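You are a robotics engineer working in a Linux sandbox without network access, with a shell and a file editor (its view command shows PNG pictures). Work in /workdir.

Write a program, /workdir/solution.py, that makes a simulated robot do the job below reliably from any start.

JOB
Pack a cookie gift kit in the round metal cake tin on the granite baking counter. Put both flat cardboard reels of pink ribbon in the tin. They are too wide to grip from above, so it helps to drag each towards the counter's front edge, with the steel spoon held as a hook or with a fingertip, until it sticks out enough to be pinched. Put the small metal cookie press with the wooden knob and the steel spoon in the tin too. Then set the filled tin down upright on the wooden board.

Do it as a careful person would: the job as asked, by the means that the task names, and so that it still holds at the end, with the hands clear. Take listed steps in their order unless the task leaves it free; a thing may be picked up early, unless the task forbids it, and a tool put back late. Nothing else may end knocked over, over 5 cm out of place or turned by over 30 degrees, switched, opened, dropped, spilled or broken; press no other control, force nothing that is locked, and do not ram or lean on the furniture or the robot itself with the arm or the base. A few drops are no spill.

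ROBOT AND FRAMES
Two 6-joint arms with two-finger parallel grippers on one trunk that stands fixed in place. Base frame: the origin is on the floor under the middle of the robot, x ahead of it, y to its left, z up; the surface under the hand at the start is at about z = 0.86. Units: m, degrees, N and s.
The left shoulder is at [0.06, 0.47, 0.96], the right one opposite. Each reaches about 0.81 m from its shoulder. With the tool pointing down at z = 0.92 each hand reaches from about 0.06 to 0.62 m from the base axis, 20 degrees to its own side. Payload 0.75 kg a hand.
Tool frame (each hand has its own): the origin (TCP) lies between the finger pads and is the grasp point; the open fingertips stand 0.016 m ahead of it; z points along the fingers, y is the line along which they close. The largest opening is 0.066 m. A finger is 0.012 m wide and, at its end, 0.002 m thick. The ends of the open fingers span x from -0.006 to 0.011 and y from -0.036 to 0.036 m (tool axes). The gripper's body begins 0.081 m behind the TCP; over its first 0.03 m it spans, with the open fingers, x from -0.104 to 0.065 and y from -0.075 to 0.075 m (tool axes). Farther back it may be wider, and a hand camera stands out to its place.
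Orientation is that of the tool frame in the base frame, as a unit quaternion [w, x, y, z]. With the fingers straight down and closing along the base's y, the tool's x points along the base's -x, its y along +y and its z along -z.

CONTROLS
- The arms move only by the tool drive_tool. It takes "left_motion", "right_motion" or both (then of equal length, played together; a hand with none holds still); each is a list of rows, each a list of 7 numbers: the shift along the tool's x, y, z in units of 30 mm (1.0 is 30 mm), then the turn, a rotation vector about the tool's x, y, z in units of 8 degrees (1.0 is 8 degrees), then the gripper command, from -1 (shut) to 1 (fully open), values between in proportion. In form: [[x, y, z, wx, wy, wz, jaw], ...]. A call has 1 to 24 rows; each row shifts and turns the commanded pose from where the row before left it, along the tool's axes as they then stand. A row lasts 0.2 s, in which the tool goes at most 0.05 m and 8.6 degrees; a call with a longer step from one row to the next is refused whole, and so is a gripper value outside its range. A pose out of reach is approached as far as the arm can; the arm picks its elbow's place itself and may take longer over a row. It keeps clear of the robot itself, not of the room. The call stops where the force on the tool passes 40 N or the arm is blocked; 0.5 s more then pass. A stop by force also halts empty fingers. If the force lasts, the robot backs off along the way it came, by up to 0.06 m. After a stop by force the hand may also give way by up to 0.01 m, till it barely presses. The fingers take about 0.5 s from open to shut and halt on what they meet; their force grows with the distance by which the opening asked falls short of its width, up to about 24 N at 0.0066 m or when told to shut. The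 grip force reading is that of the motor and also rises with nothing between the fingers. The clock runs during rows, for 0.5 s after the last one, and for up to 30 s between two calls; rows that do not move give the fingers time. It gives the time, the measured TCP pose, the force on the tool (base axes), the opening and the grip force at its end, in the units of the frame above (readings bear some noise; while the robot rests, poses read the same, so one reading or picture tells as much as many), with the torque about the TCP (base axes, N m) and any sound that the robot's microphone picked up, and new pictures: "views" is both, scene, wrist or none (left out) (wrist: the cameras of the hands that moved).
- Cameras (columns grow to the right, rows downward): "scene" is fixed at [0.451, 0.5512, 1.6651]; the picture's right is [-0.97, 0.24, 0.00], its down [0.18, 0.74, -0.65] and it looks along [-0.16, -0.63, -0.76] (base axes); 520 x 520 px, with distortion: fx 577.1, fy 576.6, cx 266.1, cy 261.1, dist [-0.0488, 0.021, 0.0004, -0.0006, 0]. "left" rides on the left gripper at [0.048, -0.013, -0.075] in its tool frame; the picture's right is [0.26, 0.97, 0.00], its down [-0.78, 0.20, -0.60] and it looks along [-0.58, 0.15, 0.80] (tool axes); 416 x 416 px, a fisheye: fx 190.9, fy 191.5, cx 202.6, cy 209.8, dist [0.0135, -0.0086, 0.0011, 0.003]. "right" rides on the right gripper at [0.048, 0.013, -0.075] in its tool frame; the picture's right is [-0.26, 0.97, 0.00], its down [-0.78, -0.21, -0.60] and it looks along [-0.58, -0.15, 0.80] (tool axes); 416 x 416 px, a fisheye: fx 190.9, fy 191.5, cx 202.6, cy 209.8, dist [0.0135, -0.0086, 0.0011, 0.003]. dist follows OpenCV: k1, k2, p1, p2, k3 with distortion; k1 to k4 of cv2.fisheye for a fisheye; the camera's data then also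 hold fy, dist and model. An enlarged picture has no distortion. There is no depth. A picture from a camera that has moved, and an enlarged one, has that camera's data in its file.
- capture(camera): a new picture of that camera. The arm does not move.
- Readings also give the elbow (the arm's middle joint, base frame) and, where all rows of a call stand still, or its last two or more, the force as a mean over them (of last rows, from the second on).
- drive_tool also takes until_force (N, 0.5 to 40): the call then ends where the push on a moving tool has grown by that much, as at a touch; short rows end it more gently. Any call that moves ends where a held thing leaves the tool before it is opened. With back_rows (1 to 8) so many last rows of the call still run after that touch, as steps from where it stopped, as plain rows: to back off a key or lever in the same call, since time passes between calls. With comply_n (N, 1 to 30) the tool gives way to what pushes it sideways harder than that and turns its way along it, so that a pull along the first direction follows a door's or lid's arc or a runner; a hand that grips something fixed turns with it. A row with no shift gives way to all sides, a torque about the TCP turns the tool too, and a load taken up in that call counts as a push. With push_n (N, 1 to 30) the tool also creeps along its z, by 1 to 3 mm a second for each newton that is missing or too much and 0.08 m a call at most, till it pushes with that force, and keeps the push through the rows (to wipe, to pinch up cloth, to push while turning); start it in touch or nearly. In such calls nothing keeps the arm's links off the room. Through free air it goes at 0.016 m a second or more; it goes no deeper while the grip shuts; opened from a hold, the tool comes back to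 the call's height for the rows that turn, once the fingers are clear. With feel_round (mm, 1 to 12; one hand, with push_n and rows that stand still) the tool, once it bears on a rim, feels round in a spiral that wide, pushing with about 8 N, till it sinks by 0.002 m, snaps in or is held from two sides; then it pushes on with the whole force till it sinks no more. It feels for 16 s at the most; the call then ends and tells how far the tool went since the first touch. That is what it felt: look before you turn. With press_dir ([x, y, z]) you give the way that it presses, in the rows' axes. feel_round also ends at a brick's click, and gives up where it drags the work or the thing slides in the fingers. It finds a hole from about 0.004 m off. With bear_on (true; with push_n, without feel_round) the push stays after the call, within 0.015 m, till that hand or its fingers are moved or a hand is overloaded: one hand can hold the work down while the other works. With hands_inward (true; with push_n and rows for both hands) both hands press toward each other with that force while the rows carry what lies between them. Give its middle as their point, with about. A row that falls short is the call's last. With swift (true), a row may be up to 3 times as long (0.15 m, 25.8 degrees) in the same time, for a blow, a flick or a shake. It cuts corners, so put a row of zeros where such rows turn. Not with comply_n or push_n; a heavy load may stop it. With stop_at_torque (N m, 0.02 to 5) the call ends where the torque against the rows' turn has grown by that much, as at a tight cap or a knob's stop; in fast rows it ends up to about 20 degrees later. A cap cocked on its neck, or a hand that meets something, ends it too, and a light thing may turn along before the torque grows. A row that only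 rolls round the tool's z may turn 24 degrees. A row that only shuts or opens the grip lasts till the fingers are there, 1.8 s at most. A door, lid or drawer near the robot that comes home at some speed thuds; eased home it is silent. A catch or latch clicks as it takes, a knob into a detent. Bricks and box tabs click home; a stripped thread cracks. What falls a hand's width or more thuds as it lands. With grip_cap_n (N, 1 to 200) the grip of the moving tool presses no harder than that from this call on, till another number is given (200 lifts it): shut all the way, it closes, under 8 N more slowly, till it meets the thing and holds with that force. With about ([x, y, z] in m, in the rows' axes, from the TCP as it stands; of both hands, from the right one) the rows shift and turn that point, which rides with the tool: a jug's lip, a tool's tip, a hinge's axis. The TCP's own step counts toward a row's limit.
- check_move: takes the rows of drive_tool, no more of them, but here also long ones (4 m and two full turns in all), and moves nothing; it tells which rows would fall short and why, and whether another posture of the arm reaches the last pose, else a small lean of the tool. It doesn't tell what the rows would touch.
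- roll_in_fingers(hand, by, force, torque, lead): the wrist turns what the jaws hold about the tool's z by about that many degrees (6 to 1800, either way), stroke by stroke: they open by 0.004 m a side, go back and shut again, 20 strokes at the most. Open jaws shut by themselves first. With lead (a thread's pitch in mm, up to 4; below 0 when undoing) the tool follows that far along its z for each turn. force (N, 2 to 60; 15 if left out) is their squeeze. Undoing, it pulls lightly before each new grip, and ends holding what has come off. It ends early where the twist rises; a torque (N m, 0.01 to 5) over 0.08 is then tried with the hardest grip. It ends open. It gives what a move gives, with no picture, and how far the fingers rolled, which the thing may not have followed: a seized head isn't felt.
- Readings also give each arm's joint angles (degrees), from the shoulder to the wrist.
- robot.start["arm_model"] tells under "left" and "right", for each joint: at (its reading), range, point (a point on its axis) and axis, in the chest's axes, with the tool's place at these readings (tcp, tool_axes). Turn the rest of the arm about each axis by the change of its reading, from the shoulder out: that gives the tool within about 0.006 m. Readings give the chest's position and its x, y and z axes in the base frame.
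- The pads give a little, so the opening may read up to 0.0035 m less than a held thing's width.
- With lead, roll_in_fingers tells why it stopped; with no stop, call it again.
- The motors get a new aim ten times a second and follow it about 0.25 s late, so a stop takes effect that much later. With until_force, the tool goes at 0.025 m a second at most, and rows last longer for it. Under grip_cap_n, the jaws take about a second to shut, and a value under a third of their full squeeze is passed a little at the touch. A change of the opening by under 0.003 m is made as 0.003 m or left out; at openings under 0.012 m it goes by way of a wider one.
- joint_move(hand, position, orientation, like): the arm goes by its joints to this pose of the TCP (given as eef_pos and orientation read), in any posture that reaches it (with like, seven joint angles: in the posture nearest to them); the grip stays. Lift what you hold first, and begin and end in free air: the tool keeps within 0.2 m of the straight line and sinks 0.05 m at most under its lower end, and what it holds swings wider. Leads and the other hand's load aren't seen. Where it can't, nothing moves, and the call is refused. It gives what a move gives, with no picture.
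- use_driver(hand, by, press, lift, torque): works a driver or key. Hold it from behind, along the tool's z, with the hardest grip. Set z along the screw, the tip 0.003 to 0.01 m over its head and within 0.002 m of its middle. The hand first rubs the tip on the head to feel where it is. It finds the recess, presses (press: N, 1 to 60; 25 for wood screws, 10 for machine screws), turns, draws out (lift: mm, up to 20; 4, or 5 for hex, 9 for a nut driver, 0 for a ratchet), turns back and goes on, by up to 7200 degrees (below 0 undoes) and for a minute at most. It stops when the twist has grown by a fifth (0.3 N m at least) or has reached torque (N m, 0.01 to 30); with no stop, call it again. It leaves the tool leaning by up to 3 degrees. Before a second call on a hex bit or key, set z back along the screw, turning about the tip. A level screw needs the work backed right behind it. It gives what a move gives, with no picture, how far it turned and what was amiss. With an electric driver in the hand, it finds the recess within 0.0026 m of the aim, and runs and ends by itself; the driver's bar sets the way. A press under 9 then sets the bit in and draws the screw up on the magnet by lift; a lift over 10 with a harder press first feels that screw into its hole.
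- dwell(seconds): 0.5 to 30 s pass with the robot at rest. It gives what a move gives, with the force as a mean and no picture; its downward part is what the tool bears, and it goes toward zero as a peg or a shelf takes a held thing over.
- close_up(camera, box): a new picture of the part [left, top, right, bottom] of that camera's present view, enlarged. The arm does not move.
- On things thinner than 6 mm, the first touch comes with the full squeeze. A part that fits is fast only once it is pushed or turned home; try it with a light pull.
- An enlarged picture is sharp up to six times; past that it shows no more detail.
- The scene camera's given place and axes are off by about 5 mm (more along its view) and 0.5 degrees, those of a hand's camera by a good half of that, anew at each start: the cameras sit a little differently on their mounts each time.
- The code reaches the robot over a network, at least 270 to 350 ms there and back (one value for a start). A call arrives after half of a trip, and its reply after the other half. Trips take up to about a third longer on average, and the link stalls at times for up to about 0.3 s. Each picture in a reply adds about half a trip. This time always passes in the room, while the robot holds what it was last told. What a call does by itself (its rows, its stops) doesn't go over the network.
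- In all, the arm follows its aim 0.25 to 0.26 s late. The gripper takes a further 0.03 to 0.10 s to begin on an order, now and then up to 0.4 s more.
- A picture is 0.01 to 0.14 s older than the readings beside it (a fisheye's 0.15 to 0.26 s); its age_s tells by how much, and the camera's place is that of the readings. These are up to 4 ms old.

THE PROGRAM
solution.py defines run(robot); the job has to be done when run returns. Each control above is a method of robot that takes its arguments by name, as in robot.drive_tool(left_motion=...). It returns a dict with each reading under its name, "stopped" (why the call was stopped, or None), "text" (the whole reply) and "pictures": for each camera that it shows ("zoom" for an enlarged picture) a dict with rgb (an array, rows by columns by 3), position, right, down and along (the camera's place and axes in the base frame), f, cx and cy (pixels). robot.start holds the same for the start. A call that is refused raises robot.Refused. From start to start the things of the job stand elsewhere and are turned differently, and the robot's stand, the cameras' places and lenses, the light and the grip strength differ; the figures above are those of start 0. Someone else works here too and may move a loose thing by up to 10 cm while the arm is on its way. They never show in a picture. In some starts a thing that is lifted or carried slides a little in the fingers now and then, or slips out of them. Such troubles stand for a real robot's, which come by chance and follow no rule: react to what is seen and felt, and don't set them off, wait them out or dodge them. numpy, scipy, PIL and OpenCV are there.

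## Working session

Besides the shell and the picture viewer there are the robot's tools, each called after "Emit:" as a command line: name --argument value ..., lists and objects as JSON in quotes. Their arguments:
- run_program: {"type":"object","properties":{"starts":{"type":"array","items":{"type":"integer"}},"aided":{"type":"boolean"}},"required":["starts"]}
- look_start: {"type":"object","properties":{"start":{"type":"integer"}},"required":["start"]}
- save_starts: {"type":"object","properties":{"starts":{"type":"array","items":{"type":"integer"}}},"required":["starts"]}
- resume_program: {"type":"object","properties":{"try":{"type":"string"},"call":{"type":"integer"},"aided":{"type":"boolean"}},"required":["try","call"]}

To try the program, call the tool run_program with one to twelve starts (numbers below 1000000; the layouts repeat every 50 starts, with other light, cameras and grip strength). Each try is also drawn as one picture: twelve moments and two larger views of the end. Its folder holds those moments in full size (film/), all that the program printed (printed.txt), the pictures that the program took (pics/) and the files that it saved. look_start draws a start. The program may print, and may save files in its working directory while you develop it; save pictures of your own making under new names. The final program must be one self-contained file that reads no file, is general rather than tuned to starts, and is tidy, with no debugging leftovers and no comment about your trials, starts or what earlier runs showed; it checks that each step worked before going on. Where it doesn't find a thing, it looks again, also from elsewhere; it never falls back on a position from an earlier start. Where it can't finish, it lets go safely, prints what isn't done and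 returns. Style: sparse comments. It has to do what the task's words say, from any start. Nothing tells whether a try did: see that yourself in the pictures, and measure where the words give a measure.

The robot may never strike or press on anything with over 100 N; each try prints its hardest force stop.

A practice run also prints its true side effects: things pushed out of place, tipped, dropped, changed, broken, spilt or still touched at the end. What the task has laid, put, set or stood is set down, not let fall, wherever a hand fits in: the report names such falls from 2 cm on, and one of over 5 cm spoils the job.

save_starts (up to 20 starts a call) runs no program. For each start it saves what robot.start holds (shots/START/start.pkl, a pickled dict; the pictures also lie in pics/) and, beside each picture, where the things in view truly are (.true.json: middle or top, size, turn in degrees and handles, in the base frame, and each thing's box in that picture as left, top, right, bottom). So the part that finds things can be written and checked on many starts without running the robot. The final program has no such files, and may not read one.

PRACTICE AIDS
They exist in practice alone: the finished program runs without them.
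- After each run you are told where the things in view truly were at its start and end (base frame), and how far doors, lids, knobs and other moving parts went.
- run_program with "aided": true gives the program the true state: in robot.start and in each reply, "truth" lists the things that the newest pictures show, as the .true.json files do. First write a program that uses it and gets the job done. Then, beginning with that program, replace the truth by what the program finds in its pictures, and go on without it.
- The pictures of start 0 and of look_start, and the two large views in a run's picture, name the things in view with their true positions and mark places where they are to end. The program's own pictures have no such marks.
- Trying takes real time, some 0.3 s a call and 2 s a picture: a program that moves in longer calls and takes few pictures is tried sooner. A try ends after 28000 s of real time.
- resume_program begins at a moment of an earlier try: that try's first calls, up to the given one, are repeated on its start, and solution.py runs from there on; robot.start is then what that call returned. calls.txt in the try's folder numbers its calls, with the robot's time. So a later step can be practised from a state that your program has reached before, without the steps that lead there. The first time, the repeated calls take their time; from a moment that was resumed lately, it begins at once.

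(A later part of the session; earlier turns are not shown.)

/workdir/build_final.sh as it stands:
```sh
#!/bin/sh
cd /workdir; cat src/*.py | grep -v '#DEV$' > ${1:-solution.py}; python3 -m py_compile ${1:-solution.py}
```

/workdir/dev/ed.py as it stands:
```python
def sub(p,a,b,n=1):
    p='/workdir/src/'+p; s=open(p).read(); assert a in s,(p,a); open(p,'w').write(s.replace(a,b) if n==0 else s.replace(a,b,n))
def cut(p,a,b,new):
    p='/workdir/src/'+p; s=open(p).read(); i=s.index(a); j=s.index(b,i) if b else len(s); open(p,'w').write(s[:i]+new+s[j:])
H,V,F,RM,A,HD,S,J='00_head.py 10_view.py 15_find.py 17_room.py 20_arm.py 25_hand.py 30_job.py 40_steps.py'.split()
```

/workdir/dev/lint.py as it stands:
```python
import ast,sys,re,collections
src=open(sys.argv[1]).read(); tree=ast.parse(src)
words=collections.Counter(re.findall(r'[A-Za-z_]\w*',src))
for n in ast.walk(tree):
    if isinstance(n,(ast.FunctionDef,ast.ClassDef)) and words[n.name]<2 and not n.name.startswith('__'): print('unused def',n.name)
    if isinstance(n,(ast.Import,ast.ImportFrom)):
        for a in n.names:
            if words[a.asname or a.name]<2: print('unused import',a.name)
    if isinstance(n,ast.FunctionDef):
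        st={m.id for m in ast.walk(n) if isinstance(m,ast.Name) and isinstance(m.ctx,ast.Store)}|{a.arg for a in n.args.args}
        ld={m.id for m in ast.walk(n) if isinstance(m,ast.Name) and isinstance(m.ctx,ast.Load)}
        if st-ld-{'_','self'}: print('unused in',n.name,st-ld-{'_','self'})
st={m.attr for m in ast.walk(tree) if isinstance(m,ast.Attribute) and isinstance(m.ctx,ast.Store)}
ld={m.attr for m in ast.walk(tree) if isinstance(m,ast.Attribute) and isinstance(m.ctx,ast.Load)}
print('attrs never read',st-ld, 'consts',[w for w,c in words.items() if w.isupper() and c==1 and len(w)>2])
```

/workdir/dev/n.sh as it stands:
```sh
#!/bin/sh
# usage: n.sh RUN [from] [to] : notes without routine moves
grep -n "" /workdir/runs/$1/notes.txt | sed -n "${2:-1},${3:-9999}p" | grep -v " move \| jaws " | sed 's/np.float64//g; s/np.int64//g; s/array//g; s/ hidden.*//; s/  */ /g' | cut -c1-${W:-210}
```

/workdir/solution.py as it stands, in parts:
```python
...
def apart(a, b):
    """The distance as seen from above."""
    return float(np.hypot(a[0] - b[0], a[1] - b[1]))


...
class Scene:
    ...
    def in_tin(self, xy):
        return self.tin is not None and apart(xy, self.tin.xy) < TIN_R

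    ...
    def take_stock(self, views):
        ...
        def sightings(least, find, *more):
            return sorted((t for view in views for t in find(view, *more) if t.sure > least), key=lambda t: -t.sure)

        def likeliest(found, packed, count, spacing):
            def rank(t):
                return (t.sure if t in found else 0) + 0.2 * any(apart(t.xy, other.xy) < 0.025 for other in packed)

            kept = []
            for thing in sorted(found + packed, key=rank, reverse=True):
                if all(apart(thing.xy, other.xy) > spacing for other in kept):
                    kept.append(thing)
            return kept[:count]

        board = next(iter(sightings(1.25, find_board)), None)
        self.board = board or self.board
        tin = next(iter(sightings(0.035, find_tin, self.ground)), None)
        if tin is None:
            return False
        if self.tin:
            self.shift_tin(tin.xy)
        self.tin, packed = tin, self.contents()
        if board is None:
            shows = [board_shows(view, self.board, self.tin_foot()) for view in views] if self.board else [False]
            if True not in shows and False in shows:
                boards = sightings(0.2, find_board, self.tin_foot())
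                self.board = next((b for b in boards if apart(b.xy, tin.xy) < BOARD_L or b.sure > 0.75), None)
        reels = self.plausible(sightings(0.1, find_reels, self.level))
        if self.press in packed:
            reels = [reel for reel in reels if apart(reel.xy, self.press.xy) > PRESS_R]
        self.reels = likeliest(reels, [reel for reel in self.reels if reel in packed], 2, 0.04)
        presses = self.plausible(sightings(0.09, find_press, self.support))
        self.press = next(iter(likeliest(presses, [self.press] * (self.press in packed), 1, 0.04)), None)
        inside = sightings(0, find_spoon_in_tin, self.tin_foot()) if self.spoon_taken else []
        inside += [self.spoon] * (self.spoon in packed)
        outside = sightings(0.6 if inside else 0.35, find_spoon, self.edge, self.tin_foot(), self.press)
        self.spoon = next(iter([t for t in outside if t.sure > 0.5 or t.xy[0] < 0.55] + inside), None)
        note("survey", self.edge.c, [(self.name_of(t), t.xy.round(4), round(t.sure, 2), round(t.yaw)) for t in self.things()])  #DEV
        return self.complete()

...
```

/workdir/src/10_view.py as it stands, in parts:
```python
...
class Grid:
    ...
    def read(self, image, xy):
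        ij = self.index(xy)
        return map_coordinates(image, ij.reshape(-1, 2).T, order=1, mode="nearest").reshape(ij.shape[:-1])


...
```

```bash
cd /workdir && cat src/15_find.py
```

```text
# ---------------------------------------------------------------- finding things

class Thing:
    """Where a thing was seen. `sure` grows with the quality of the sighting."""

    def __init__(self, xy, sure=1.0, yaw=0.0):
        self.xy, self.sure, self.yaw = np.array(xy[:2], float), float(sure), float(yaw)


def work_area(step):
    return Grid(0.14, 0.70, -0.48, 0.36, step)


def hues(rgb):
    """Warmth (red over blue) and redness (red over green)."""
    r, g, b = np.moveaxis(np.maximum(rgb, 0) + 8, -1, 0)
    return (r - b) / (r + b), (r - g) / (r + g)


def is_wood(rgb):
    warmth, redness = hues(rgb)
    return (warmth > 0.17) & (warmth < 0.62) & (redness < 0.5 * warmth)


def is_card(rgb):
    """Tan, which the cameras wash out where it is bright."""
    warmth, redness = hues(rgb)
    least = np.interp(rgb[..., 0], (130, 180), (0.17, 0.10))
    return (warmth > least) & (warmth < 0.62) & (redness > 0.2 * warmth) & (redness < 0.75 * warmth)


def vividness(rgb):
    return np.clip((np.ptp(rgb, axis=-1) - 40) / 30, 0, 1).astype(np.float32)


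def behind_tin(view, points, foot):
    """Which points are hidden by a tin whose foot has this middle."""
    hidden = np.zeros(points.shape[:-1], bool)
    for z in foot[2] + np.linspace(0, TIN_H, 5):
        sight = view.p + (points - view.p) * (view.p[2] - z) / (view.p[2] - points[..., 2:])
        hidden |= np.linalg.norm((sight - foot)[..., :2], axis=-1) < TIN_R + 0.004
    return hidden


def ring_mean(image, inner, outer, step):
    n = int(outer / step) + 1
    r = np.hypot(*np.mgrid[-n:n + 1, -n:n + 1]) * step
    kernel = ((r >= inner) & (r <= outer)).astype(np.float32)
    return cv2.filter2D(image.astype(np.float32), -1, kernel / kernel.sum(), borderType=cv2.BORDER_CONSTANT)


def peaks(score, grid, least, spacing):
    score, found = score.copy(), []
    while score.max() > least and len(found) < 5:
        i, j = np.unravel_index(score.argmax(), score.shape)
        found.append(Thing(grid.place([i, j]), score[i, j]))
        cv2.circle(score, (int(j), int(i)), int(spacing / grid.step), 0, -1)
    return found


def sharpness(view, point):
    """Up to 1 for a thing seen from close by and from above."""
    d = view.p - point
    return float(np.clip(view.f[0] * d[2] / (d @ d) * 1e-3, 0, 1.2) / 1.2)


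OFFSETS = np.arange(-16, 16.1, 0.5) * 1e-3
AROUND = heading(np.arange(0, 360, 1.0))


def ring_colours(view, xy, radius, z):
    """Colours round a level circle: one row for each degree, one column for each radial offset."""
    rgb, _, seen = view.colours(at(xy, z) + AROUND[:, None] * np.maximum(radius + OFFSETS, 0)[:, None])
    return rgb, seen[:, 20:45].all(1)


def ring_shift(inside, use, slack):
    """The shift of a circle that lays it where `inside` falls most steeply outward, and that fall."""
    smooth = cv2.GaussianBlur(inside.astype(np.float32), (0, 0), 2.0, sigmaY=1.0)
    fall = (np.roll(smooth, 3, 1) - np.roll(smooth, -3, 1))[::3][use[::3]]
    shifts = np.array(list(itertools.product(OFFSETS[18:-18], OFFSETS[18:-18], [-slack, 0, slack])))
    r = shifts[:, :2] @ AROUND[::3][use[::3], :2].T + shifts[:, 2:]
    score = fall[np.arange(len(fall)), np.rint((r - OFFSETS[0]) / 0.0005).astype(int)].mean(1)
    best = score > score.max() - 0.03 * abs(score.max()) - 1e-6
    return shifts[best, :2].mean(0), score.max()


def fit_tan_disc(view, thing, radius, z, far_side_only=False):
    for _ in range(2):
        rgb, use = ring_colours(view, thing.xy, radius, z)
        if far_side_only:
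            use &= AROUND @ (view.p - at(thing.xy, z)) < 0.15 * (view.p[2] - z)
        if use.mean() < 0.35:
            return None
        yellow = rgb[..., 1] - rgb[..., 2]
        typical = max(np.median(yellow[use, 16:26]), 10)
        inside = np.clip(yellow[:, 16:26].mean(1, keepdims=True), 0.45 * typical, typical)
        shift, fall = ring_shift(np.clip(yellow / inside, 0, 1), use, 0.0007)
        thing = Thing(thing.xy + shift)
    thing.sure = fall * np.sqrt(use.mean()) * sharpness(view, at(thing.xy, z))
    return thing if fall > 0.2 else None


def find_reels(view, level):
    grid = work_area(0.002)
    rgb, _, detail = view.plan_view(grid, TOP + REEL_H + 0.003)
    seen = detail > 0.15
    card = seen & is_card(blur(rgb, 0.8))
    bright = card * np.clip((rgb[..., 1] - rgb[..., 2]) / 40, 0, 1)
    score = ring_mean((card + bright) / 2 - (seen & ~card), 0, REEL_R - 0.003, grid.step)
    score -= 1.2 * ring_mean(bright, REEL_R + 0.004, REEL_R + 0.012, grid.step)
    reels = [fit_tan_disc(view, reel, REEL_R, level(reel.xy) + REEL_H) for reel in peaks(score, grid, 0.25, 0.055)]
    return [reel for reel in reels if reel]


def find_press(view, level):
    grid = Grid(0.16, 0.66, -0.38, 0.32, 0.0015)
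    rgb, _, detail = view.plan_view(grid, TOP + PRESS_H + 0.003)
    rgb = blur(rgb, 0.8)
    warmth, redness = hues(rgb)
    tan = (detail > 0.25) & is_card(rgb) & (rgb[..., 0] > 80)
    score = ring_mean(tan & (warmth > 0.18) & (redness < 0.55 * warmth), 0, KNOB_R - 0.002, grid.step)
    score -= 1.5 * ring_mean(tan, KNOB_R + 0.003, 0.026, grid.step) + ring_mean(detail < 0.25, 0, 0.02, grid.step)
    score -= np.maximum(ring_mean(tan, 0.022, 0.04, grid.step) - 0.12, 0)
    knobs = [fit_tan_disc(view, knob, KNOB_R, level(knob.xy) + PRESS_H, True) for knob in peaks(score, grid, 0.5, 0.04)]
    return [knob for knob in knobs if knob]


def find_held_reel(view, hand):
    """The middle of a pinched reel in tool axes, from the angle that its ribbon spans."""
    rgb = blur(view.rgb * view.balance, 0.7)
    warmth, redness = hues(rgb)
    pink = (redness > 0.25) & (redness > 0.9 * warmth) & (rgb[..., 0] - rgb[..., 1] > 18)
    pink = cv2.morphologyEx(pink.astype(np.uint8), cv2.MORPH_OPEN, np.ones((1, 7)))
    labels = cv2.connectedComponents(cv2.dilate(pink, np.ones((25, 3))))[1] * pink
    sizes = np.bincount(labels.ravel(), minlength=2)[1:]
    if sizes.max() < 800:
        return None
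    rays = view.rays_local(np.argwhere(labels == 1 + sizes.argmax())[:, ::-1]) @ hand.cam_R.T
    low, high = np.percentile(np.arctan2(rays[:, 0], rays[:, 2]), [0.3, 99.7])
    way = np.array([np.sin((low + high) / 2), 0, np.cos((low + high) / 2)])
    return hand.cam_p * [1, 0, 1] + way * RIBBON_R / np.sin((high - low) / 2)


def round_tin(view, foot):
    """Along the outline of a tin whose foot has this middle: how much it looks like anything but the tin."""
    outward = AROUND @ (view.p - foot) > TIN_R
    low, low_seen = ring_colours(view, foot, TIN_FOOT, foot[2])
    rim, rim_seen = ring_colours(view, foot, TIN_R, foot[2] + TIN_H)
    use = np.where(outward, low_seen, rim_seen)
    looks = []
    for rgb in (low, rim):
        grey = log_grey(rgb)
        grain = np.abs(2 * grey - np.roll(grey, 2, 0) - np.roll(grey, -2, 0))
        typical = np.percentile(grain[use, 40:], 70) if use.any() else 1
        looks.append(np.clip(grain / (typical + 1e-3), vividness(rgb), 1))
    return np.where(outward[:, None], *looks), use


def fit_tin(view, tin, ground):
    match = tin.sure
    for _ in range(2):
        foot = at(tin.xy, ground(tin.xy))
        outside, use = round_tin(view, foot)
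        if use.mean() < 0.25:
            return None
        shift, fall = ring_shift(-outside, use, 0.001)
        tin = Thing(tin.xy + shift, 3 * (match * fall - 0.05) * use.mean() * sharpness(view, foot + TIN_H * UP))
    return tin if tin.sure > 0.015 and tin.xy[0] < 0.635 else None


def find_swing(view, pivot, outward):
    """By how many degrees a tin that is held by its wall has swung round the fingers, from the line of its rim."""
    slopes = np.gradient(blur(np.sqrt(view.rgb * view.balance + 10), 0.8), axis=(1, 0))
    rim = (TIN_R - 0.001) * AROUND[::2] - (TIN_R - 0.003) * outward + RIM_OVER_TIP * UP
    fits = list(itertools.product(range(-16, 17), range(-3, 8), (-0.004, -0.001, 0.002)))
    rims = [(rim + rise * UP) @ (turn(UP, swing) @ turn(np.cross(UP, outward), tilt)).T for swing, tilt, rise in fits]
    uv = view.pixels(pivot + rims).astype(np.float32)
    way = np.roll(uv, 1, 1) - np.roll(uv, -1, 1)
    weight = np.sqrt(np.linalg.norm(way, axis=-1)) * cv2.remap(view.usable, uv, None, cv2.INTER_NEAREST)
    u, v = np.split(unit(way), 2, axis=-1)
    du, dv = (cv2.remap(slope, uv, None, cv2.INTER_LINEAR) for slope in slopes)
    across, along = (np.linalg.norm(slope, axis=-1) for slope in (du * v - dv * u, du * u + dv * v))
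    match = (np.tanh(np.maximum(across - 2 * along, 0)) * weight).sum(1) / (weight.sum(1) + 20)
    note("swing", fits[match.argmax()], round(match.max(), 2))  #DEV
    return fits[match.argmax()][0] if match.max() > 0.35 else 0


def find_tin(view, ground, expected=None):
    """The tin's outline is where grain and colour end: its rim or, on the camera's side, its foot."""
    grid, rough, margin = work_area(0.002), roughness(view), 60
    levels = []
    for z in (TOP + 0.004, TOP + TIN_H + 0.004):
        rgb, uv, detail = view.plan_view(grid, z)
        grain = cv2.remap(rough, uv[..., 0], uv[..., 1], cv2.INTER_LINEAR)
        image = blur(np.maximum(grain, vividness(rgb)), 1)
        levels.append(np.pad(np.where(detail > 0.2, image, np.nan), margin, constant_values=np.nan))

    def shifted(level, by):
        i, j = margin + np.rint(by[:2] / grid.step).astype(int)
        return level[i:i + grid.shape[0], j:j + grid.shape[1]]

    def rise(level, radius, way):
        inner = np.fmax(*(shifted(level, (radius - inset) * way) for inset in (0.008, 0.016)))
        return shifted(level, (radius + 0.002) * way) - inner

    toward = view.p - grid.points(TOP)
    steps = [np.where(toward @ way > TIN_R, rise(levels[0], TIN_FOOT, way), rise(levels[1], TIN_R, way))
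             for way in AROUND[::10]]
    granite, seen = (ring_mean(image * (detail > 0.2), 0, 0.08, grid.step) for image in (grain, 1))
    score = np.nansum(steps, 0) / (np.isfinite(steps).sum(0) + 8) - np.maximum(granite / (seen + 0.05) - 0.25, 0)
    if expected:
        score += 0.1 * (np.linalg.norm(grid.points(0)[..., :2] - expected.xy, axis=-1) < 0.025)
    return list(filter(None, (fit_tin(view, tin, ground) for tin in peaks(score, grid, 0.25, 0.08)[:2])))


def turned_copies(image, grid, yaws):
    """For each yaw, the image turned so that its columns follow that heading, and a map from there to places."""
    n = int(np.hypot(*image.shape[:2]))
    for yaw in yaws:
        c, s = heading(yaw)[:2]
        M = np.array([[s, c, 0], [c, -s, 0]])
        M[:, 2] = np.array(image.shape[1::-1]) / 2 - M[:, :2] @ [n / 2, n / 2]
        yield yaw, cv2.warpAffine(image, M, (n, n), flags=cv2.INTER_LINEAR | cv2.WARP_INVERSE_MAP), \
            lambda ij, M=M: grid.place((M @ [ij[1], ij[0], 1])[::-1])


def box_mean(image, length, width, step):
    return cv2.blur(image, (int(length / step) | 1, int(width / step) | 1), borderType=cv2.BORDER_CONSTANT)


def board_evidence(view, grid, tin_foot, least=0.12):
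    """1 for wood, -1 for anything else, 0 for what is out of view."""
    rgb, _, detail = view.plan_view(grid, TOP + BOARD_H)
    if tin_foot is not None:
        detail = detail * ~behind_tin(view, grid.points(TOP + BOARD_H), tin_foot)
    return (np.where(is_wood(blur(rgb, 0.7)), 1, -1) * (detail > least)).astype(np.float32)


def board_shows(view, board, tin_foot):
    """Whether the board lies where it was seen, as far as the tin leaves it in view; None if too little shows."""
    grid = Grid.around(board.xy, 0.17, 0.003)
    evidence = board_evidence(view, grid, tin_foot, 0.3)
    along, across, _ = np.moveaxis(np.abs((grid.points(0) - at(board.xy, 0)) @ turn(UP, board.yaw)), -1, 0)
    beyond = np.maximum(along - BOARD_L / 2, across - BOARD_W / 2)
    solid = cv2.morphologyEx((evidence > 0).astype(np.uint8), cv2.MORPH_OPEN, np.ones((4, 4)))
    inside, around = evidence[beyond < -0.006], solid[(beyond > 0.014) & (beyond < 0.04)]
    note("  board shows", (inside > 0).sum(), (inside < 0).sum(), around.sum())  #DEV
    wood, amiss = (inside > 0).sum(), (inside < 0).sum() + 0.4 * around.sum()
    if amiss > 40 + 0.3 * wood:
        return False
    return True if wood >= 20 else None


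def find_board(view, tin_foot=None):
    """The board in full view or, given the tin's foot, with a part of it hidden by the tin."""
    best = None
    for step in (0.005, 0.002):
        grid = Grid.around(best.xy, 0.16, step) if best else Grid(0.2, 0.75, -0.25, 0.45, step)
        evidence = board_evidence(view, grid, tin_foot)
        yaws = best.yaw + np.arange(-5, 5.1, 1) if best else np.arange(-90, 90, 6)
        best = Thing((0, 0), 0)
        for yaw, image, place in turned_copies(evidence, grid, yaws):
            score = 2.33 * box_mean(image, BOARD_L, BOARD_W, step)
            score -= 1.33 * box_mean(image, BOARD_L + 0.027, BOARD_W + 0.027, step)
            if score.max() > best.sure:
                best = Thing(place(np.argwhere(score > score.max() - 1e-3).mean(0)), score.max(), yaw)
        if best.sure < (0.75 if tin_foot is None else 0.2):
            return []
    return [best]


def fit_bowl(view, spoon):
    """The spoon with its bowl laid on the oval edge that shows there, and how well that edge shows."""
    frame = turn(UP, spoon.yaw)[:, :2]
    middle = at(spoon.xy, TOP + 0.005) + (SPOON_L - BOWL_L) / 2 * frame[:, 0]
    rgb, _, seen = view.colours(middle + 0.001 * np.dstack(np.mgrid[-60:61, -30:31]) @ frame.T)
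    slopes = np.dstack(np.gradient(blur(np.sqrt(np.maximum(rgb.mean(-1), 1)), 0.8))) * seen[..., None]
    ways = AROUND[np.r_[0:160:4, 204:360:4], :2]
    outline, normal = 500 * ways * [BOWL_L, BOWL_W], unit(ways / [BOWL_L, BOWL_W])
    shifts = np.array(list(itertools.product(range(-26, 27), range(-8, 9))))
    slope = slopes[tuple(np.rint(shifts[:, None] + outline + [60, 30]).astype(int).T)].swapaxes(0, 1)
    across, along = (np.abs((slope * way).sum(-1)) for way in (normal, normal[:, ::-1] * [-1, 1]))
    match = np.tanh(np.maximum(across - 2 * along, 0)).mean(1)
    shift = 0.001 * shifts[match.argmax()]
    yaw = spoon.yaw + bearing(shift + [SPOON_L / 2, 0])
    return Thing(middle + frame @ shift - (SPOON_L - BOWL_L) / 2 * heading(yaw), match.max(), yaw)


def find_spoon(view, edge, tin_foot, press):
    """The handle is a smooth strip, darker or lighter than the granite; the bowl a smooth patch at its narrow end."""
    best = None
    for step in (0.002, 0.001):
        grid = Grid.around(best.xy, 0.125, step) if best else Grid(0.16, 0.60, -0.36, 0.36, step)
        rgb, _, detail = view.plan_view(grid, TOP + 0.004)
        points = grid.points(TOP)
        seen = (detail > 0.3) & (points[..., 0] > edge(points[..., 1]) + 0.002)
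        seen &= ~behind_tin(view, points, tin_foot)
        if press:
            seen &= np.linalg.norm(points[..., :2] - press.xy, axis=-1) > PRESS_R
        if seen.sum() < 1000:
            return []
        grey = blur(np.sqrt(np.maximum(rgb.mean(-1), 1)), 0.0008 / step)
        grey = np.where(seen, grey, np.median(grey[seen]))
        fine = np.abs(grey - blur(grey, 0.002 / step))
        fine = np.minimum(fine / np.percentile(fine[seen], 60), 1)
        scale = np.percentile(np.abs(np.gradient(grey, axis=0))[seen], 60)
        yaws = best.yaw + np.arange(-3, 3.1, 0.75) if best else np.arange(0, 180, 2.5)
        best = Thing((0, 0), 0)

        def moved(image, length, axis=1):
            return np.roll(image, -int(round(length / step)), axis)

        for yaw, image, place in turned_copies(np.dstack([grey, fine, seen]).astype(np.float32), grid, yaws):
            g, inside = image[..., 0], (image[..., 2] > 0.99).astype(np.float32)
            beside = box_mean(g, 0.02, 0.005, step)
            left, right = moved(beside, 0.011, 0), moved(beside, -0.011, 0)
            strip = np.maximum(*(box_mean(np.tanh(d / 1.2) * inside, 0.12, 0.003, step)
                                 for d in (np.minimum(left, right) - g, g - np.maximum(left, right))))
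            smooth = (0.72 - np.minimum(np.abs(np.gradient(g, axis=1)) / scale, 1)) * inside
            flank = box_mean(smooth + 0.1 * (1 - inside), 0.12, 0.005, step)
            strip -= 2 * np.maximum(np.maximum(moved(flank, 0.012, 0), moved(flank, -0.012, 0)) - 0.05, 0)
            grip, beyond = box_mean(smooth, 0.06, 0.003, step), box_mean(smooth, 0.02, 0.004, step)
            patch = smooth + (0.72 - image[..., 1]) * inside
            bowl = np.minimum(box_mean(patch, 0.046, 0.026, step), 0.4) - box_mean(patch, 0.08, 0.07, step)
            for way in (1, -1):
                score = strip + moved(grip, -way * 0.033) - 0.5 * np.maximum(moved(beyond, -way * 0.077), 0)
                score += 1.5 * moved(bowl, way * 0.095)
                if score.max() > best.sure:
                    ij = np.unravel_index(score.argmax(), score.shape)
                    best = Thing(place(ij) + way * 0.03 * heading(yaw)[:2], score.max(), wrap(yaw + 90 - 90 * way))
        if best.sure < 0.3:
            return []
    fitted = fit_bowl(view, best)
    if fitted.sure < 0.27:
        return [Thing(best.xy, min(best.sure - 1, 0.4), best.yaw)]
    return [Thing(fitted.xy, best.sure - 1 + 0.5 * min(fitted.sure, 0.5), fitted.yaw)]


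def find_spoon_in_tin(view, foot):
    """The handle shows as two long, straight edges that run in over the rim."""
    grid, best = Grid.around(foot, 0.125), Thing(foot, 0)
    rgb, _, detail = view.plan_view(grid, foot[2] + TIN_H)
    if (detail > 0.3).mean() < 0.4:
        return []
    layers = np.dstack([blur(np.sqrt(np.maximum(rgb, 0) + 10), 0.7), detail > 0.3]).astype(np.float32)
    aside, along = np.mgrid[-60:61, -28:81] * 0.001
    rim = -np.sqrt(TIN_R ** 2 - aside ** 2)

    def pair(edge, halves):
        return np.max([np.minimum(np.roll(edge, n), np.roll(edge, -n)) for n in halves], 0)

    for yaw in range(0, 360, 2):
        frame = turn(UP, yaw)[:2, :2]
        ij = grid.index(foot[:2] + np.dstack([rim + along, aside]) @ frame.T).astype(np.float32)
        image = cv2.remap(layers, ij[..., 1], ij[..., 0], cv2.INTER_LINEAR)
        d0, d1 = np.gradient(image[..., :3], axis=(0, 1))
        across, lengthwise = np.linalg.norm(d0 + (aside / rim)[..., None] * d1, axis=-1), np.linalg.norm(d1, axis=-1)
        edge = np.tanh(np.maximum(across - 2 * lengthwise, 0) / 2) * image[..., 3]
        grain = np.minimum(lengthwise[:, :24] / 0.4, 1).mean(1)
        smooth = pair(grain, [10]) - np.convolve(grain, np.ones(5) / 5, "same")
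        outside = np.maximum(pair(edge[:, :26].mean(1), range(4, 8)), smooth)
        score = pair(edge[:, 30:].mean(1), range(2, 6)) + 0.6 * outside
        i = 8 + score[8:-8].argmax()
        if score[i] > best.sure:
            best = Thing(foot[:2] + frame @ [rim[i, 0] + 0.06, aside[i, 0]], score[i], yaw)
    note("  spoon in tin", round(best.sure, 2), round(best.yaw))  #DEV
    return [best] if best.sure > 0.55 else []


def find_edge(views):
    """The counter's front edge as x over y: a straight, bright line where the granite's grain ends."""
    grid = Grid(0.14, 0.44, -0.42, 0.32)
    pooled, weight = np.zeros(grid.shape + (2,), np.float32), np.zeros(grid.shape, np.float32)
    for view in views:
        rgb, _, detail = view.plan_view(grid, TOP)
        g = blur(np.sqrt(np.maximum(rgb.mean(-1), 1)), 0.8)
        seen = (detail > 0.35) & (grid.points(TOP)[..., 0] < view.p[0] + 0.1)
        if seen[160:].sum() < 3000:
            continue
        rough = np.abs(g - cv2.blur(g, (13, 1)))
        rough = np.minimum(rough / np.percentile(rough[160:][seen[160:]], 65), 1)
        w = cv2.erode((detail * seen).astype(np.float32), np.ones((5, 13)))
        pooled += np.dstack([rough, np.tanh(np.gradient(g, axis=0) / 0.6)]) * w[..., None]
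        weight += w
    best = (0.3, None)
    for slope in np.arange(-0.05, 0.051, 0.004):
        shear = np.float32([[1, 0, 0], [-slope, 1, -slope * grid.origin[1] / grid.step]])
        total, count = (cv2.warpAffine(a, shear, grid.shape[::-1]).sum(1) for a in (pooled, weight))
        rough, fall = (total / (count[:, None] + 10)).T
        for i in range(16, 200):
            if count[i - 12:i + 25].min() > 40:
                score = 3 * (min(rough[i + 6:i + 25].mean(), 0.6) - max(rough[i - 12:i].mean(), 0.38))
                score += fall[i] - fall[i + 4] - 1.5 * np.abs(fall[i + 9:i + 70]).max()
                if score > best[0]:
                    best = (score, np.poly1d([slope, grid.origin[0] + i * grid.step]))
    note('edge', best)  #DEV
    return best[1]
```

```bash
cd /workdir && W=600 sh dev/n.sh 033_start82 240 600 | grep "survey" | sed 's/.*spoon/spoon/' | cut -c1-420; W=200 sh dev/n.sh 033_start82 535 600 | cut -c1-160
```

```text
spoon', ([0.2987, 0.0975]), 1.31, -89), ('reel', ([ 0.5095, -0.1834]), (0.2), 0)]
spoon', ([0.2993, 0.0961]), 1.31, -90), ('reel', ([ 0.5105, -0.1834]), (0.3), 0)]
spoon', ([0.2987, 0.0975]), 1.39, -89), ('reel', ([ 0.5097, -0.1835]), (0.21), 0)]
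spoon', ([0.2987, 0.0975]), 1.39, -89), ('reel', ([ 0.5106, -0.1836]), (0.29), 0)]
spoon', ([0.2987, 0.0975]), 1.35, -89), ('reel', ([ 0.5096, -0.1833]), (0.21), 0)]
spoon', ([0.2987, 0.0975]), 1.35, -89), ('reel', ([ 0.5104, -0.1833]), (0.3), 0)]
spoon', ([0.2928, 0.032 ]), 1.19, -73), ('reel', ([ 0.5098, -0.1834]), (0.21), 0)]
spoon', ([0.2928, 0.032 ]), 1.19, -73), ('reel', ([ 0.5105, -0.1832]), (0.3), 0)]
spoon', ([ 0.4443, -0.1677]), 0.85, 326), ('reel', ([ 0.5098, -0.1833]), 0, 0)]
spoon', ([ 0.4443, -0.1677]), 0.85, 326), ('reel', ([ 0.5107, -0.1833]), (0.33), 0)]
spoon', ([ 0.2911, -0.0095]), 0.64, 24), ('reel', ([ 0.3447, -0.0074]), (0.2), 0), ('reel', ([ 0.3525, -0.0806]), 0, 0)]
535:survey [0.006 0.227] [('tin', ([ 0.4833, -0.1494]), 0.23, 0), ('board', ([0.4499, 0.126 ]), 1.47, -1), ('press', ([ 0.458 , -0.1206]), (0.25), 0), ('spoon',
536:===== the tin on the board
539:left look 116 140 pos [0.4387 0.0985 1.0121] surprise [-1.4 -1.4 -0.4] [0.2 0.2 0.1]
540: seen board [0.4535 0.127 ] 1 1.4 gone 3.7
541: seen reel [ 0.511 -0.1796] 0 0.06 gone 3.7
542: seen press [ 0.4588 -0.1193] 0 0.06 gone 1.5
543:goals [[0.43, 0.117], [0.438, 0.117], [0.429, 0.127]] [(11.9), (11.8), (6.4), (6.4), (5.0), (5.0)]
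544:carry right (-142.8522493375203, 90, 0) [ 0.34 -0.06] 0
547:right look 117 97 pos [ 0.4922 -0.2033 1.0011] surprise [-1.3 -0.1 -1.7] [-0.2 0.1 -0.2]
548: seen tin [ 0.4834 -0.1494] 0 0.41 gone 0.1
549: seen reel [ 0.5105 -0.1832] 0 0.3 gone 0.2
550: seen press [ 0.4595 -0.1216] 0 0.35 gone 1.8
552:right look 118 138 pos [ 0.4186 -0.2037 0.9647] surprise [ 0.1 -0.4 1.5] [0.3 0.2 0.2]
553: seen tin [ 0.4841 -0.1487] 0 0.15 gone 1.0
554: seen press [ 0.4594 -0.1211] 0 0.42 gone 0.5
560:bend [41. 24. 87. -6. 70. 90.]
563:right look 119 83 pos [ 0.4122 -0.2047 0.9262] surprise [-0.8 -0.4 0.2] [ 0. -0.1 0. ]
564:swing (-3, 2, -0.004) 0.66
565:INJECTED ('tin', 1) [ 0.348 -0.163 0.933] 0.0009
574:right look 120 114 pos [ 0.3455 -0.0986 1.0101] surprise [ 1.7 -0.4 -1. ] [-0.2 -0. -0. ]
575: seen tin [ 0.3259 -0.0472] 0 0.34 gone 19.0
576: seen press [ 0.2855 -0.0151] 0 0.16 gone 16.9
579:left look 121 127 pos [0.306 0.1503 1.0765] surprise [0.9 0.5 0.2] [-0.2 -0.2 -0. ]
581:left look 122 106 pos [0.4213 0.0615 1.0585] surprise [-0.8 0.6 -0.3] [-0.1 -0.1 -0.1]
583:left look 123 141 pos [0.3341 0.0689 1.0804] surprise [1. 0. 0.4] [0.1 0.2 0.1]
586:right look 124 173 pos [ 0.3618 -0.3011 1.0741] surprise [ 0.1 2. -0.1] [ 0.1 0.1 -0.1]
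588:right look 125 132 pos [ 0.4704 -0.1811 1.057 ] surprise [-1.1 -0.9 0.2] [ 0. -0. -0.]
590:right look 126 97 pos [ 0.3414 -0.0791 1.0793] surprise [1.1 0.2 0.4] [ 0. 0. -0.2]
591: spoon in tin 0.49 28
592: spoon in tin 0.43 112
593: spoon in tin 0.64 24
594: spoon in tin 0.4 214
595: spoon in tin 0.47 122
596: spoon in tin 0.52 18
597:survey [0.006 0.227] [('tin', ([ 0.3253, -0.0468]), 0.27, 0), ('board', ([0.45 , 0.125]), 1.46, 0), ('press', ([ 0.2843, -0.0129]), (0.18), 0), ('spoon', ([
598:===== the tin on the board
```

```bash
cd /workdir && python3 - <<'E'
exec(open('dev/ed.py').read())
sub(S,'''                if all(apart(thing.xy, other.xy) > spacing for other in kept):
                    kept.append(thing)''','''                accounted_for = thing in packed and sum(self.in_tin(other.xy) for other in kept) >= len(packed)
                if not accounted_for and all(apart(thing.xy, other.xy) > spacing for other in kept):
                    kept.append(thing)''')
E
cat src/10_view.py; ./build_final.sh; python3 dev/lint.py solution.py; awk 'length>120' solution.py | wc -l; wc -l solution.py; grep -n "note(\|LOG\|dump(\|keep(\|truth\|open(" solution.py
```

```text
# ---------------------------------------------------------------- pictures

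class View:
    """A picture with its camera's pose."""

    def __init__(self, pic):
        self.rgb = np.ascontiguousarray(pic["rgb"])
        self.p = np.array(pic["position"], float)
        self.R = Rotation.from_matrix(np.stack([pic["right"], pic["down"], pic["along"]], 1)).as_matrix()
        self.f = np.array([pic["f"], pic.get("fy", pic["f"])], float)
        self.c = np.array([pic["cx"], pic["cy"]], float)
        self.fisheye = pic.get("model") == "fisheye"
        self.k = np.array(pic.get("dist", np.zeros(5)), float)
        self.size = self.rgb.shape[0]
        self.balance = np.ones(3, np.float32)
        self.located = 0
        self.usable = np.zeros(self.rgb.shape[:2], np.uint8)
        if self.fisheye:
            cv2.circle(self.usable, tuple(int(v) for v in self.c), int(0.52 * self.size), 1, -1)
        else:
            self.usable[:] = 1
        self.usable[:2] = self.usable[-2:] = self.usable[:, :2] = self.usable[:, -2:] = 0

    def _stretch(self, r2):
        k = self.k
        if self.fisheye:
            return 1 + r2 * (k[0] + r2 * (k[1] + r2 * (k[2] + r2 * k[3])))
        return 1 + r2 * (k[0] + r2 * (k[1] + r2 * k[4]))

    def pixels_local(self, c):
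        r = np.hypot(c[..., 0], c[..., 1]) + 1e-12
        a = np.arctan2(r, c[..., 2])
        a = np.minimum(a, 1.5) if self.fisheye else np.tan(np.minimum(a, 1.35))
        return c[..., :2] * (a * self._stretch(a * a) / r)[..., None] * self.f + self.c

    def pixels(self, points):
        return self.pixels_local((np.asarray(points, float) - self.p) @ self.R)

    def rays_local(self, uv):
        d = (np.asarray(uv, float) - self.c) / self.f
        r = np.hypot(d[..., 0], d[..., 1]) + 1e-12
        a = r
        for _ in range(6):
            a = r / self._stretch(a * a)
        if not self.fisheye:
            a = np.arctan(a)
        return np.concatenate([d * (np.sin(a) / r)[..., None], np.cos(a)[..., None]], -1)

    def colours(self, points):
        """The colours at a 2D array of points in space, their pixels, and which of them are in view."""
        uv = self.pixels(points).astype(np.float32)
        rgb = cv2.remap(self.rgb, uv[..., 0], uv[..., 1], cv2.INTER_CUBIC) * self.balance
        return rgb, uv, cv2.remap(self.usable, uv[..., 0], uv[..., 1], cv2.INTER_NEAREST) > 0

    def plan_view(self, grid, z):
        """The picture as seen from straight above at height z: colours, pixels, and pixels per millimetre."""
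        rgb, uv, seen = self.colours(grid.points(z))
        du, dv = np.gradient(uv, axis=0), np.gradient(uv, axis=1)
        area = np.abs(du[..., 0] * dv[..., 1] - du[..., 1] * dv[..., 0])
        finest = np.sqrt((du ** 2).sum(-1) + (dv ** 2).sum(-1) + 1e-12)
        return rgb, uv, area / finest * (1.41e-3 / grid.step) * seen

    def adapt(self):
        """Scale the colours so that the granite is a middle grey."""
        rgb, _, detail = self.plan_view(Grid(0.20, 0.70, -0.55, 0.35, 0.002), TOP)
        grain = grain_of(rgb, 0.7) * cv2.erode((detail > 0.2).astype(np.uint8), np.ones((9, 9)))
        if (grain > 0).sum() > 500:
            stone = rgb[grain > np.percentile(grain[grain > 0], 60)]
            tint = np.median((stone + 8) / (stone + 8).mean(1, keepdims=True), 0)
            self.balance = (self.balance * 120 / (tint * np.median(stone.mean(1)) + 1)).astype(np.float32)


class Grid:
    """A level lattice: rows run along x, columns along y."""

    def __init__(self, x0, x1, y0, y1, step=0.001):
        self.origin, self.step = np.array([x0, y0], float), step
        self.shape = (int(round((x1 - x0) / step)), int(round((y1 - y0) / step)))

    @classmethod
    def around(cls, xy, half, step=0.001):
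        return cls(xy[0] - half, xy[0] + half, xy[1] - half, xy[1] + half, step)

    def points(self, z):
        i, j = np.ogrid[:self.shape[0], :self.shape[1]]
        return np.stack(np.broadcast_arrays(self.origin[0] + i * self.step, self.origin[1] + j * self.step, z), -1)

    def place(self, ij):
        return self.origin + np.asarray(ij, float) * self.step

    def index(self, xy):
        return (np.asarray(xy, float)[..., :2] - self.origin) / self.step

    def read(self, image, xy):
        ij = self.index(xy)
        return map_coordinates(image, ij.reshape(-1, 2).T, order=1, mode="nearest").reshape(ij.shape[:-1])


def log_grey(rgb):
    return np.log(np.maximum(rgb.mean(-1), 0).astype(np.float32) + 12)


def grain_of(rgb, sigma):
    g = log_grey(rgb)
    return blur(np.minimum(np.abs(blur(g, sigma) - blur(g, 2.5 * sigma)), 0.12), 2 * sigma)


def roughness(view):
    """Contrast in all directions at once: 1 on granite, 0 on smooth things and along their edges."""
    gx, gy = np.gradient(blur(np.sqrt((view.rgb * view.balance).mean(-1) + 10), 0.6))
    a, b, c = (blur(m, 1.7) for m in (gx * gx, gx * gy, gy * gy))
    least = np.sqrt(np.maximum((a + c) / 2 - np.hypot((a - c) / 2, b), 0))
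    return np.clip(2 * least / np.percentile(least[view.usable > 0], 70) - 0.6, 0, 1).astype(np.float32)


def speckle(rgb):
    """The granite's pattern in a 1 mm plan view, levelled to unit contrast."""
    g = log_grey(rgb)
    d = np.clip(blur(g, 1.1) - blur(g, 4.5), -0.4, 0.4)
    return d / np.sqrt(blur(d * d, 7) + 0.025 ** 2)


class Counter:
    """A map of the granite's pattern. The arms' readings are some degrees off; this map tells where a camera is."""
    PATCH = 14

    def __init__(self):
        self.grid = Grid(0.14, 0.76, -0.56, 0.46)
        self.total = np.zeros(self.grid.shape, np.float32)
        self.weight = np.zeros(self.grid.shape, np.float32)
        self.pattern = self.total.copy()

    def add(self, view, trust=1.0):
        rgb, _, detail = view.plan_view(self.grid, TOP)
        pattern = speckle(rgb)
        weight = cv2.erode(np.clip(detail - 0.25, 0, 0.6).astype(np.float32), np.ones((7, 7))) * trust
        weight *= blur((np.abs(pattern) > 0.5).astype(np.float32), 4) ** 2
        self.total += pattern * weight
        self.weight += weight
        self.pattern = self.total / (self.weight + 1e-3)

    def _matches(self, view, search):
        h, whole = self.PATCH, self.grid
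        span = int(np.clip(2600 * (view.p[2] - TOP), 130, 330))
        centre = whole.index(view.p).astype(int)
        lo, hi = np.maximum(centre - span, 0), np.minimum(centre + span, whole.shape)
        if (hi - lo < 4 * h).any():
            return np.zeros((0, 3)), np.zeros((0, 2))
        a, b = whole.place(lo), whole.place(hi)
        rgb, uv, detail = view.plan_view(Grid(a[0], b[0], a[1], b[1]), TOP)
        pattern = speckle(rgb)
        good = cv2.erode((detail > 0.22).astype(np.uint8), np.ones((2 * h + 1, 2 * h + 1)), borderValue=0)
        good = (good > 0) & (cv2.blur((np.abs(pattern) > 0.5).astype(np.float32), (2 * h, 2 * h)) > 0.45)
        pitch = int(np.clip(np.sqrt(good.sum() / 220), 6, 30))
        padded = cv2.copyMakeBorder(self.pattern, *[search] * 4, cv2.BORDER_CONSTANT)
        places, pixels = [], []
        for i, j in np.argwhere(good[::pitch, ::pitch]) * pitch:
            mi, mj = i + lo[0], j + lo[1]
            fit = cv2.matchTemplate(padded[mi - h:mi + h + 2 * search + 1, mj - h:mj + h + 2 * search + 1],
                                    pattern[i - h:i + h + 1, j - h:j + h + 1], cv2.TM_CCOEFF_NORMED)
            u, v = np.unravel_index(fit.argmax(), fit.shape)
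            if fit[u, v] < 0.5 or not (0 < u < 2 * search and 0 < v < 2 * search):
                continue
            du = (fit[u + 1, v] - fit[u - 1, v]) / (4 * fit[u, v] - 2 * fit[u + 1, v] - 2 * fit[u - 1, v] + 1e-9)
            dv = (fit[u, v + 1] - fit[u, v - 1]) / (4 * fit[u, v] - 2 * fit[u, v + 1] - 2 * fit[u, v - 1] + 1e-9)
            places.append(at(whole.place([mi + u + du - search, mj + v + dv - search]), TOP))
            pixels.append(uv[i, j])
        return np.array(places).reshape(-1, 3), np.array(pixels).reshape(-1, 2)

    def locate(self, view, search):
        """Correct the view's pose by the map. Returns the number of patches that agree, 0 on failure."""
        p0, R0 = view.p, view.R
        v = np.zeros(6)
        for reach, scales in ((search, (8, 3, 1)), (8, (2, 0.8)), (3, (0.5,))):
            places, pixels = self._matches(view, reach)
            if len(places) < 8:
                break
            rays = view.rays_local(pixels) @ R0.T

            def misfit(v):
                d = rays @ cv2.Rodrigues(v[3:])[0].T
                p = p0 + v[:3]
                hit = p + d * ((TOP - p[2]) / np.minimum(d[:, 2:], -1e-3))
                return np.r_[1000 * (hit - places)[:, :2].ravel(), v[:3] / 0.03, v[3:] / 0.1]

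            for scale in scales:
                v = least_squares(misfit, v, loss="cauchy", f_scale=scale, x_scale=[1e-3] * 3 + [5e-3] * 3).x
            agree = np.hypot(*misfit(v)[:-6].reshape(-1, 2).T) < 1.2 * reach / 3
            slopes = np.array([(misfit(v + e) - misfit(v))[:-6][np.repeat(agree, 2)] for e in 1e-6 * np.eye(6)]) * 1e6
            known = slopes @ slopes.T
            # Where little granite shows, stay near the expected pose.
            v = np.linalg.solve(known + np.diag(np.repeat([0.0004 * search, 0.0012 * search], 3) ** -2), known @ v)
            view.p, view.R = p0 + v[:3], cv2.Rodrigues(v[3:])[0] @ R0
        else:
            enough = agree.sum() >= max(20, 0.4 * len(agree))
            if enough and np.linalg.eigvalsh(np.cov(places[agree, :2].T))[0] > 0.012 ** 2:
                return int(agree.sum())
        view.p, view.R = p0, R0
        return 0
attrs never read set() consts ['INTER_CUBIC', 'TM_CCOEFF_NORMED', 'WARP_INVERSE_MAP']
0
2081 solution.py
```

```bash
cd /workdir && python3 - <<'E'
exec(open('dev/ed.py').read())
cut(S,'        def likeliest(found, packed, count, spacing):','        board = next(iter(sightings(1.25','''        def spaced(things):
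            kept = []
            for thing in things:
                if all(apart(thing.xy, other.xy) > 0.04 for other in kept):
                    kept.append(thing)
            return kept

        def likeliest(found, packed, count):
            def rank(t):
                return (t.sure if t in found else 0) + 0.2 * any(apart(t.xy, other.xy) < 0.025 for other in packed)

            ranked = spaced(sorted(found + packed, key=rank, reverse=True))
            most = max(len(packed), sum(self.in_tin(t.xy) for t in spaced(found)))
            counted_twice = [t for t in ranked if self.in_tin(t.xy)][most:]
            return [t for t in ranked if t not in counted_twice][:count]

''')
sub(S,'if reel in packed], 2, 0.04)','if reel in packed], 2)')
sub(S,'(self.press in packed), 1, 0.04))','(self.press in packed), 1))')
E
./build_final.sh; python3 dev/lint.py solution.py; awk 'length>120' solution.py | wc -l; grep -n "#" solution.py | grep -v "^[0-9]*:# ----" ; cp solution.py final_v2.py
```

```text
attrs never read set() consts ['INTER_CUBIC', 'TM_CCOEFF_NORMED', 'WARP_INVERSE_MAP']
0
295:            # Where little granite shows, stay near the expected pose.
748:        # Tall things may overhang their feet, unless a line of sight passes there.
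850:    # How far each joint trails its command while it turns up or down (degrees).
852:    # The outline of an open finger as its camera sees it.
1169:    # Places to look from: x, y, z and lean. The left hand takes those with y > 0.
1371:                # Nothing is moved to the same place twice: that would be a look-alike.
1539:    # ---- reels
1743:    # ---- cookie press
1809:    # ---- spoon
1898:    # ---- tin
1933:            # With the elbow nearly straight, the tin's weight and the friction read as a hard push.
2028:    # ---- the whole
```

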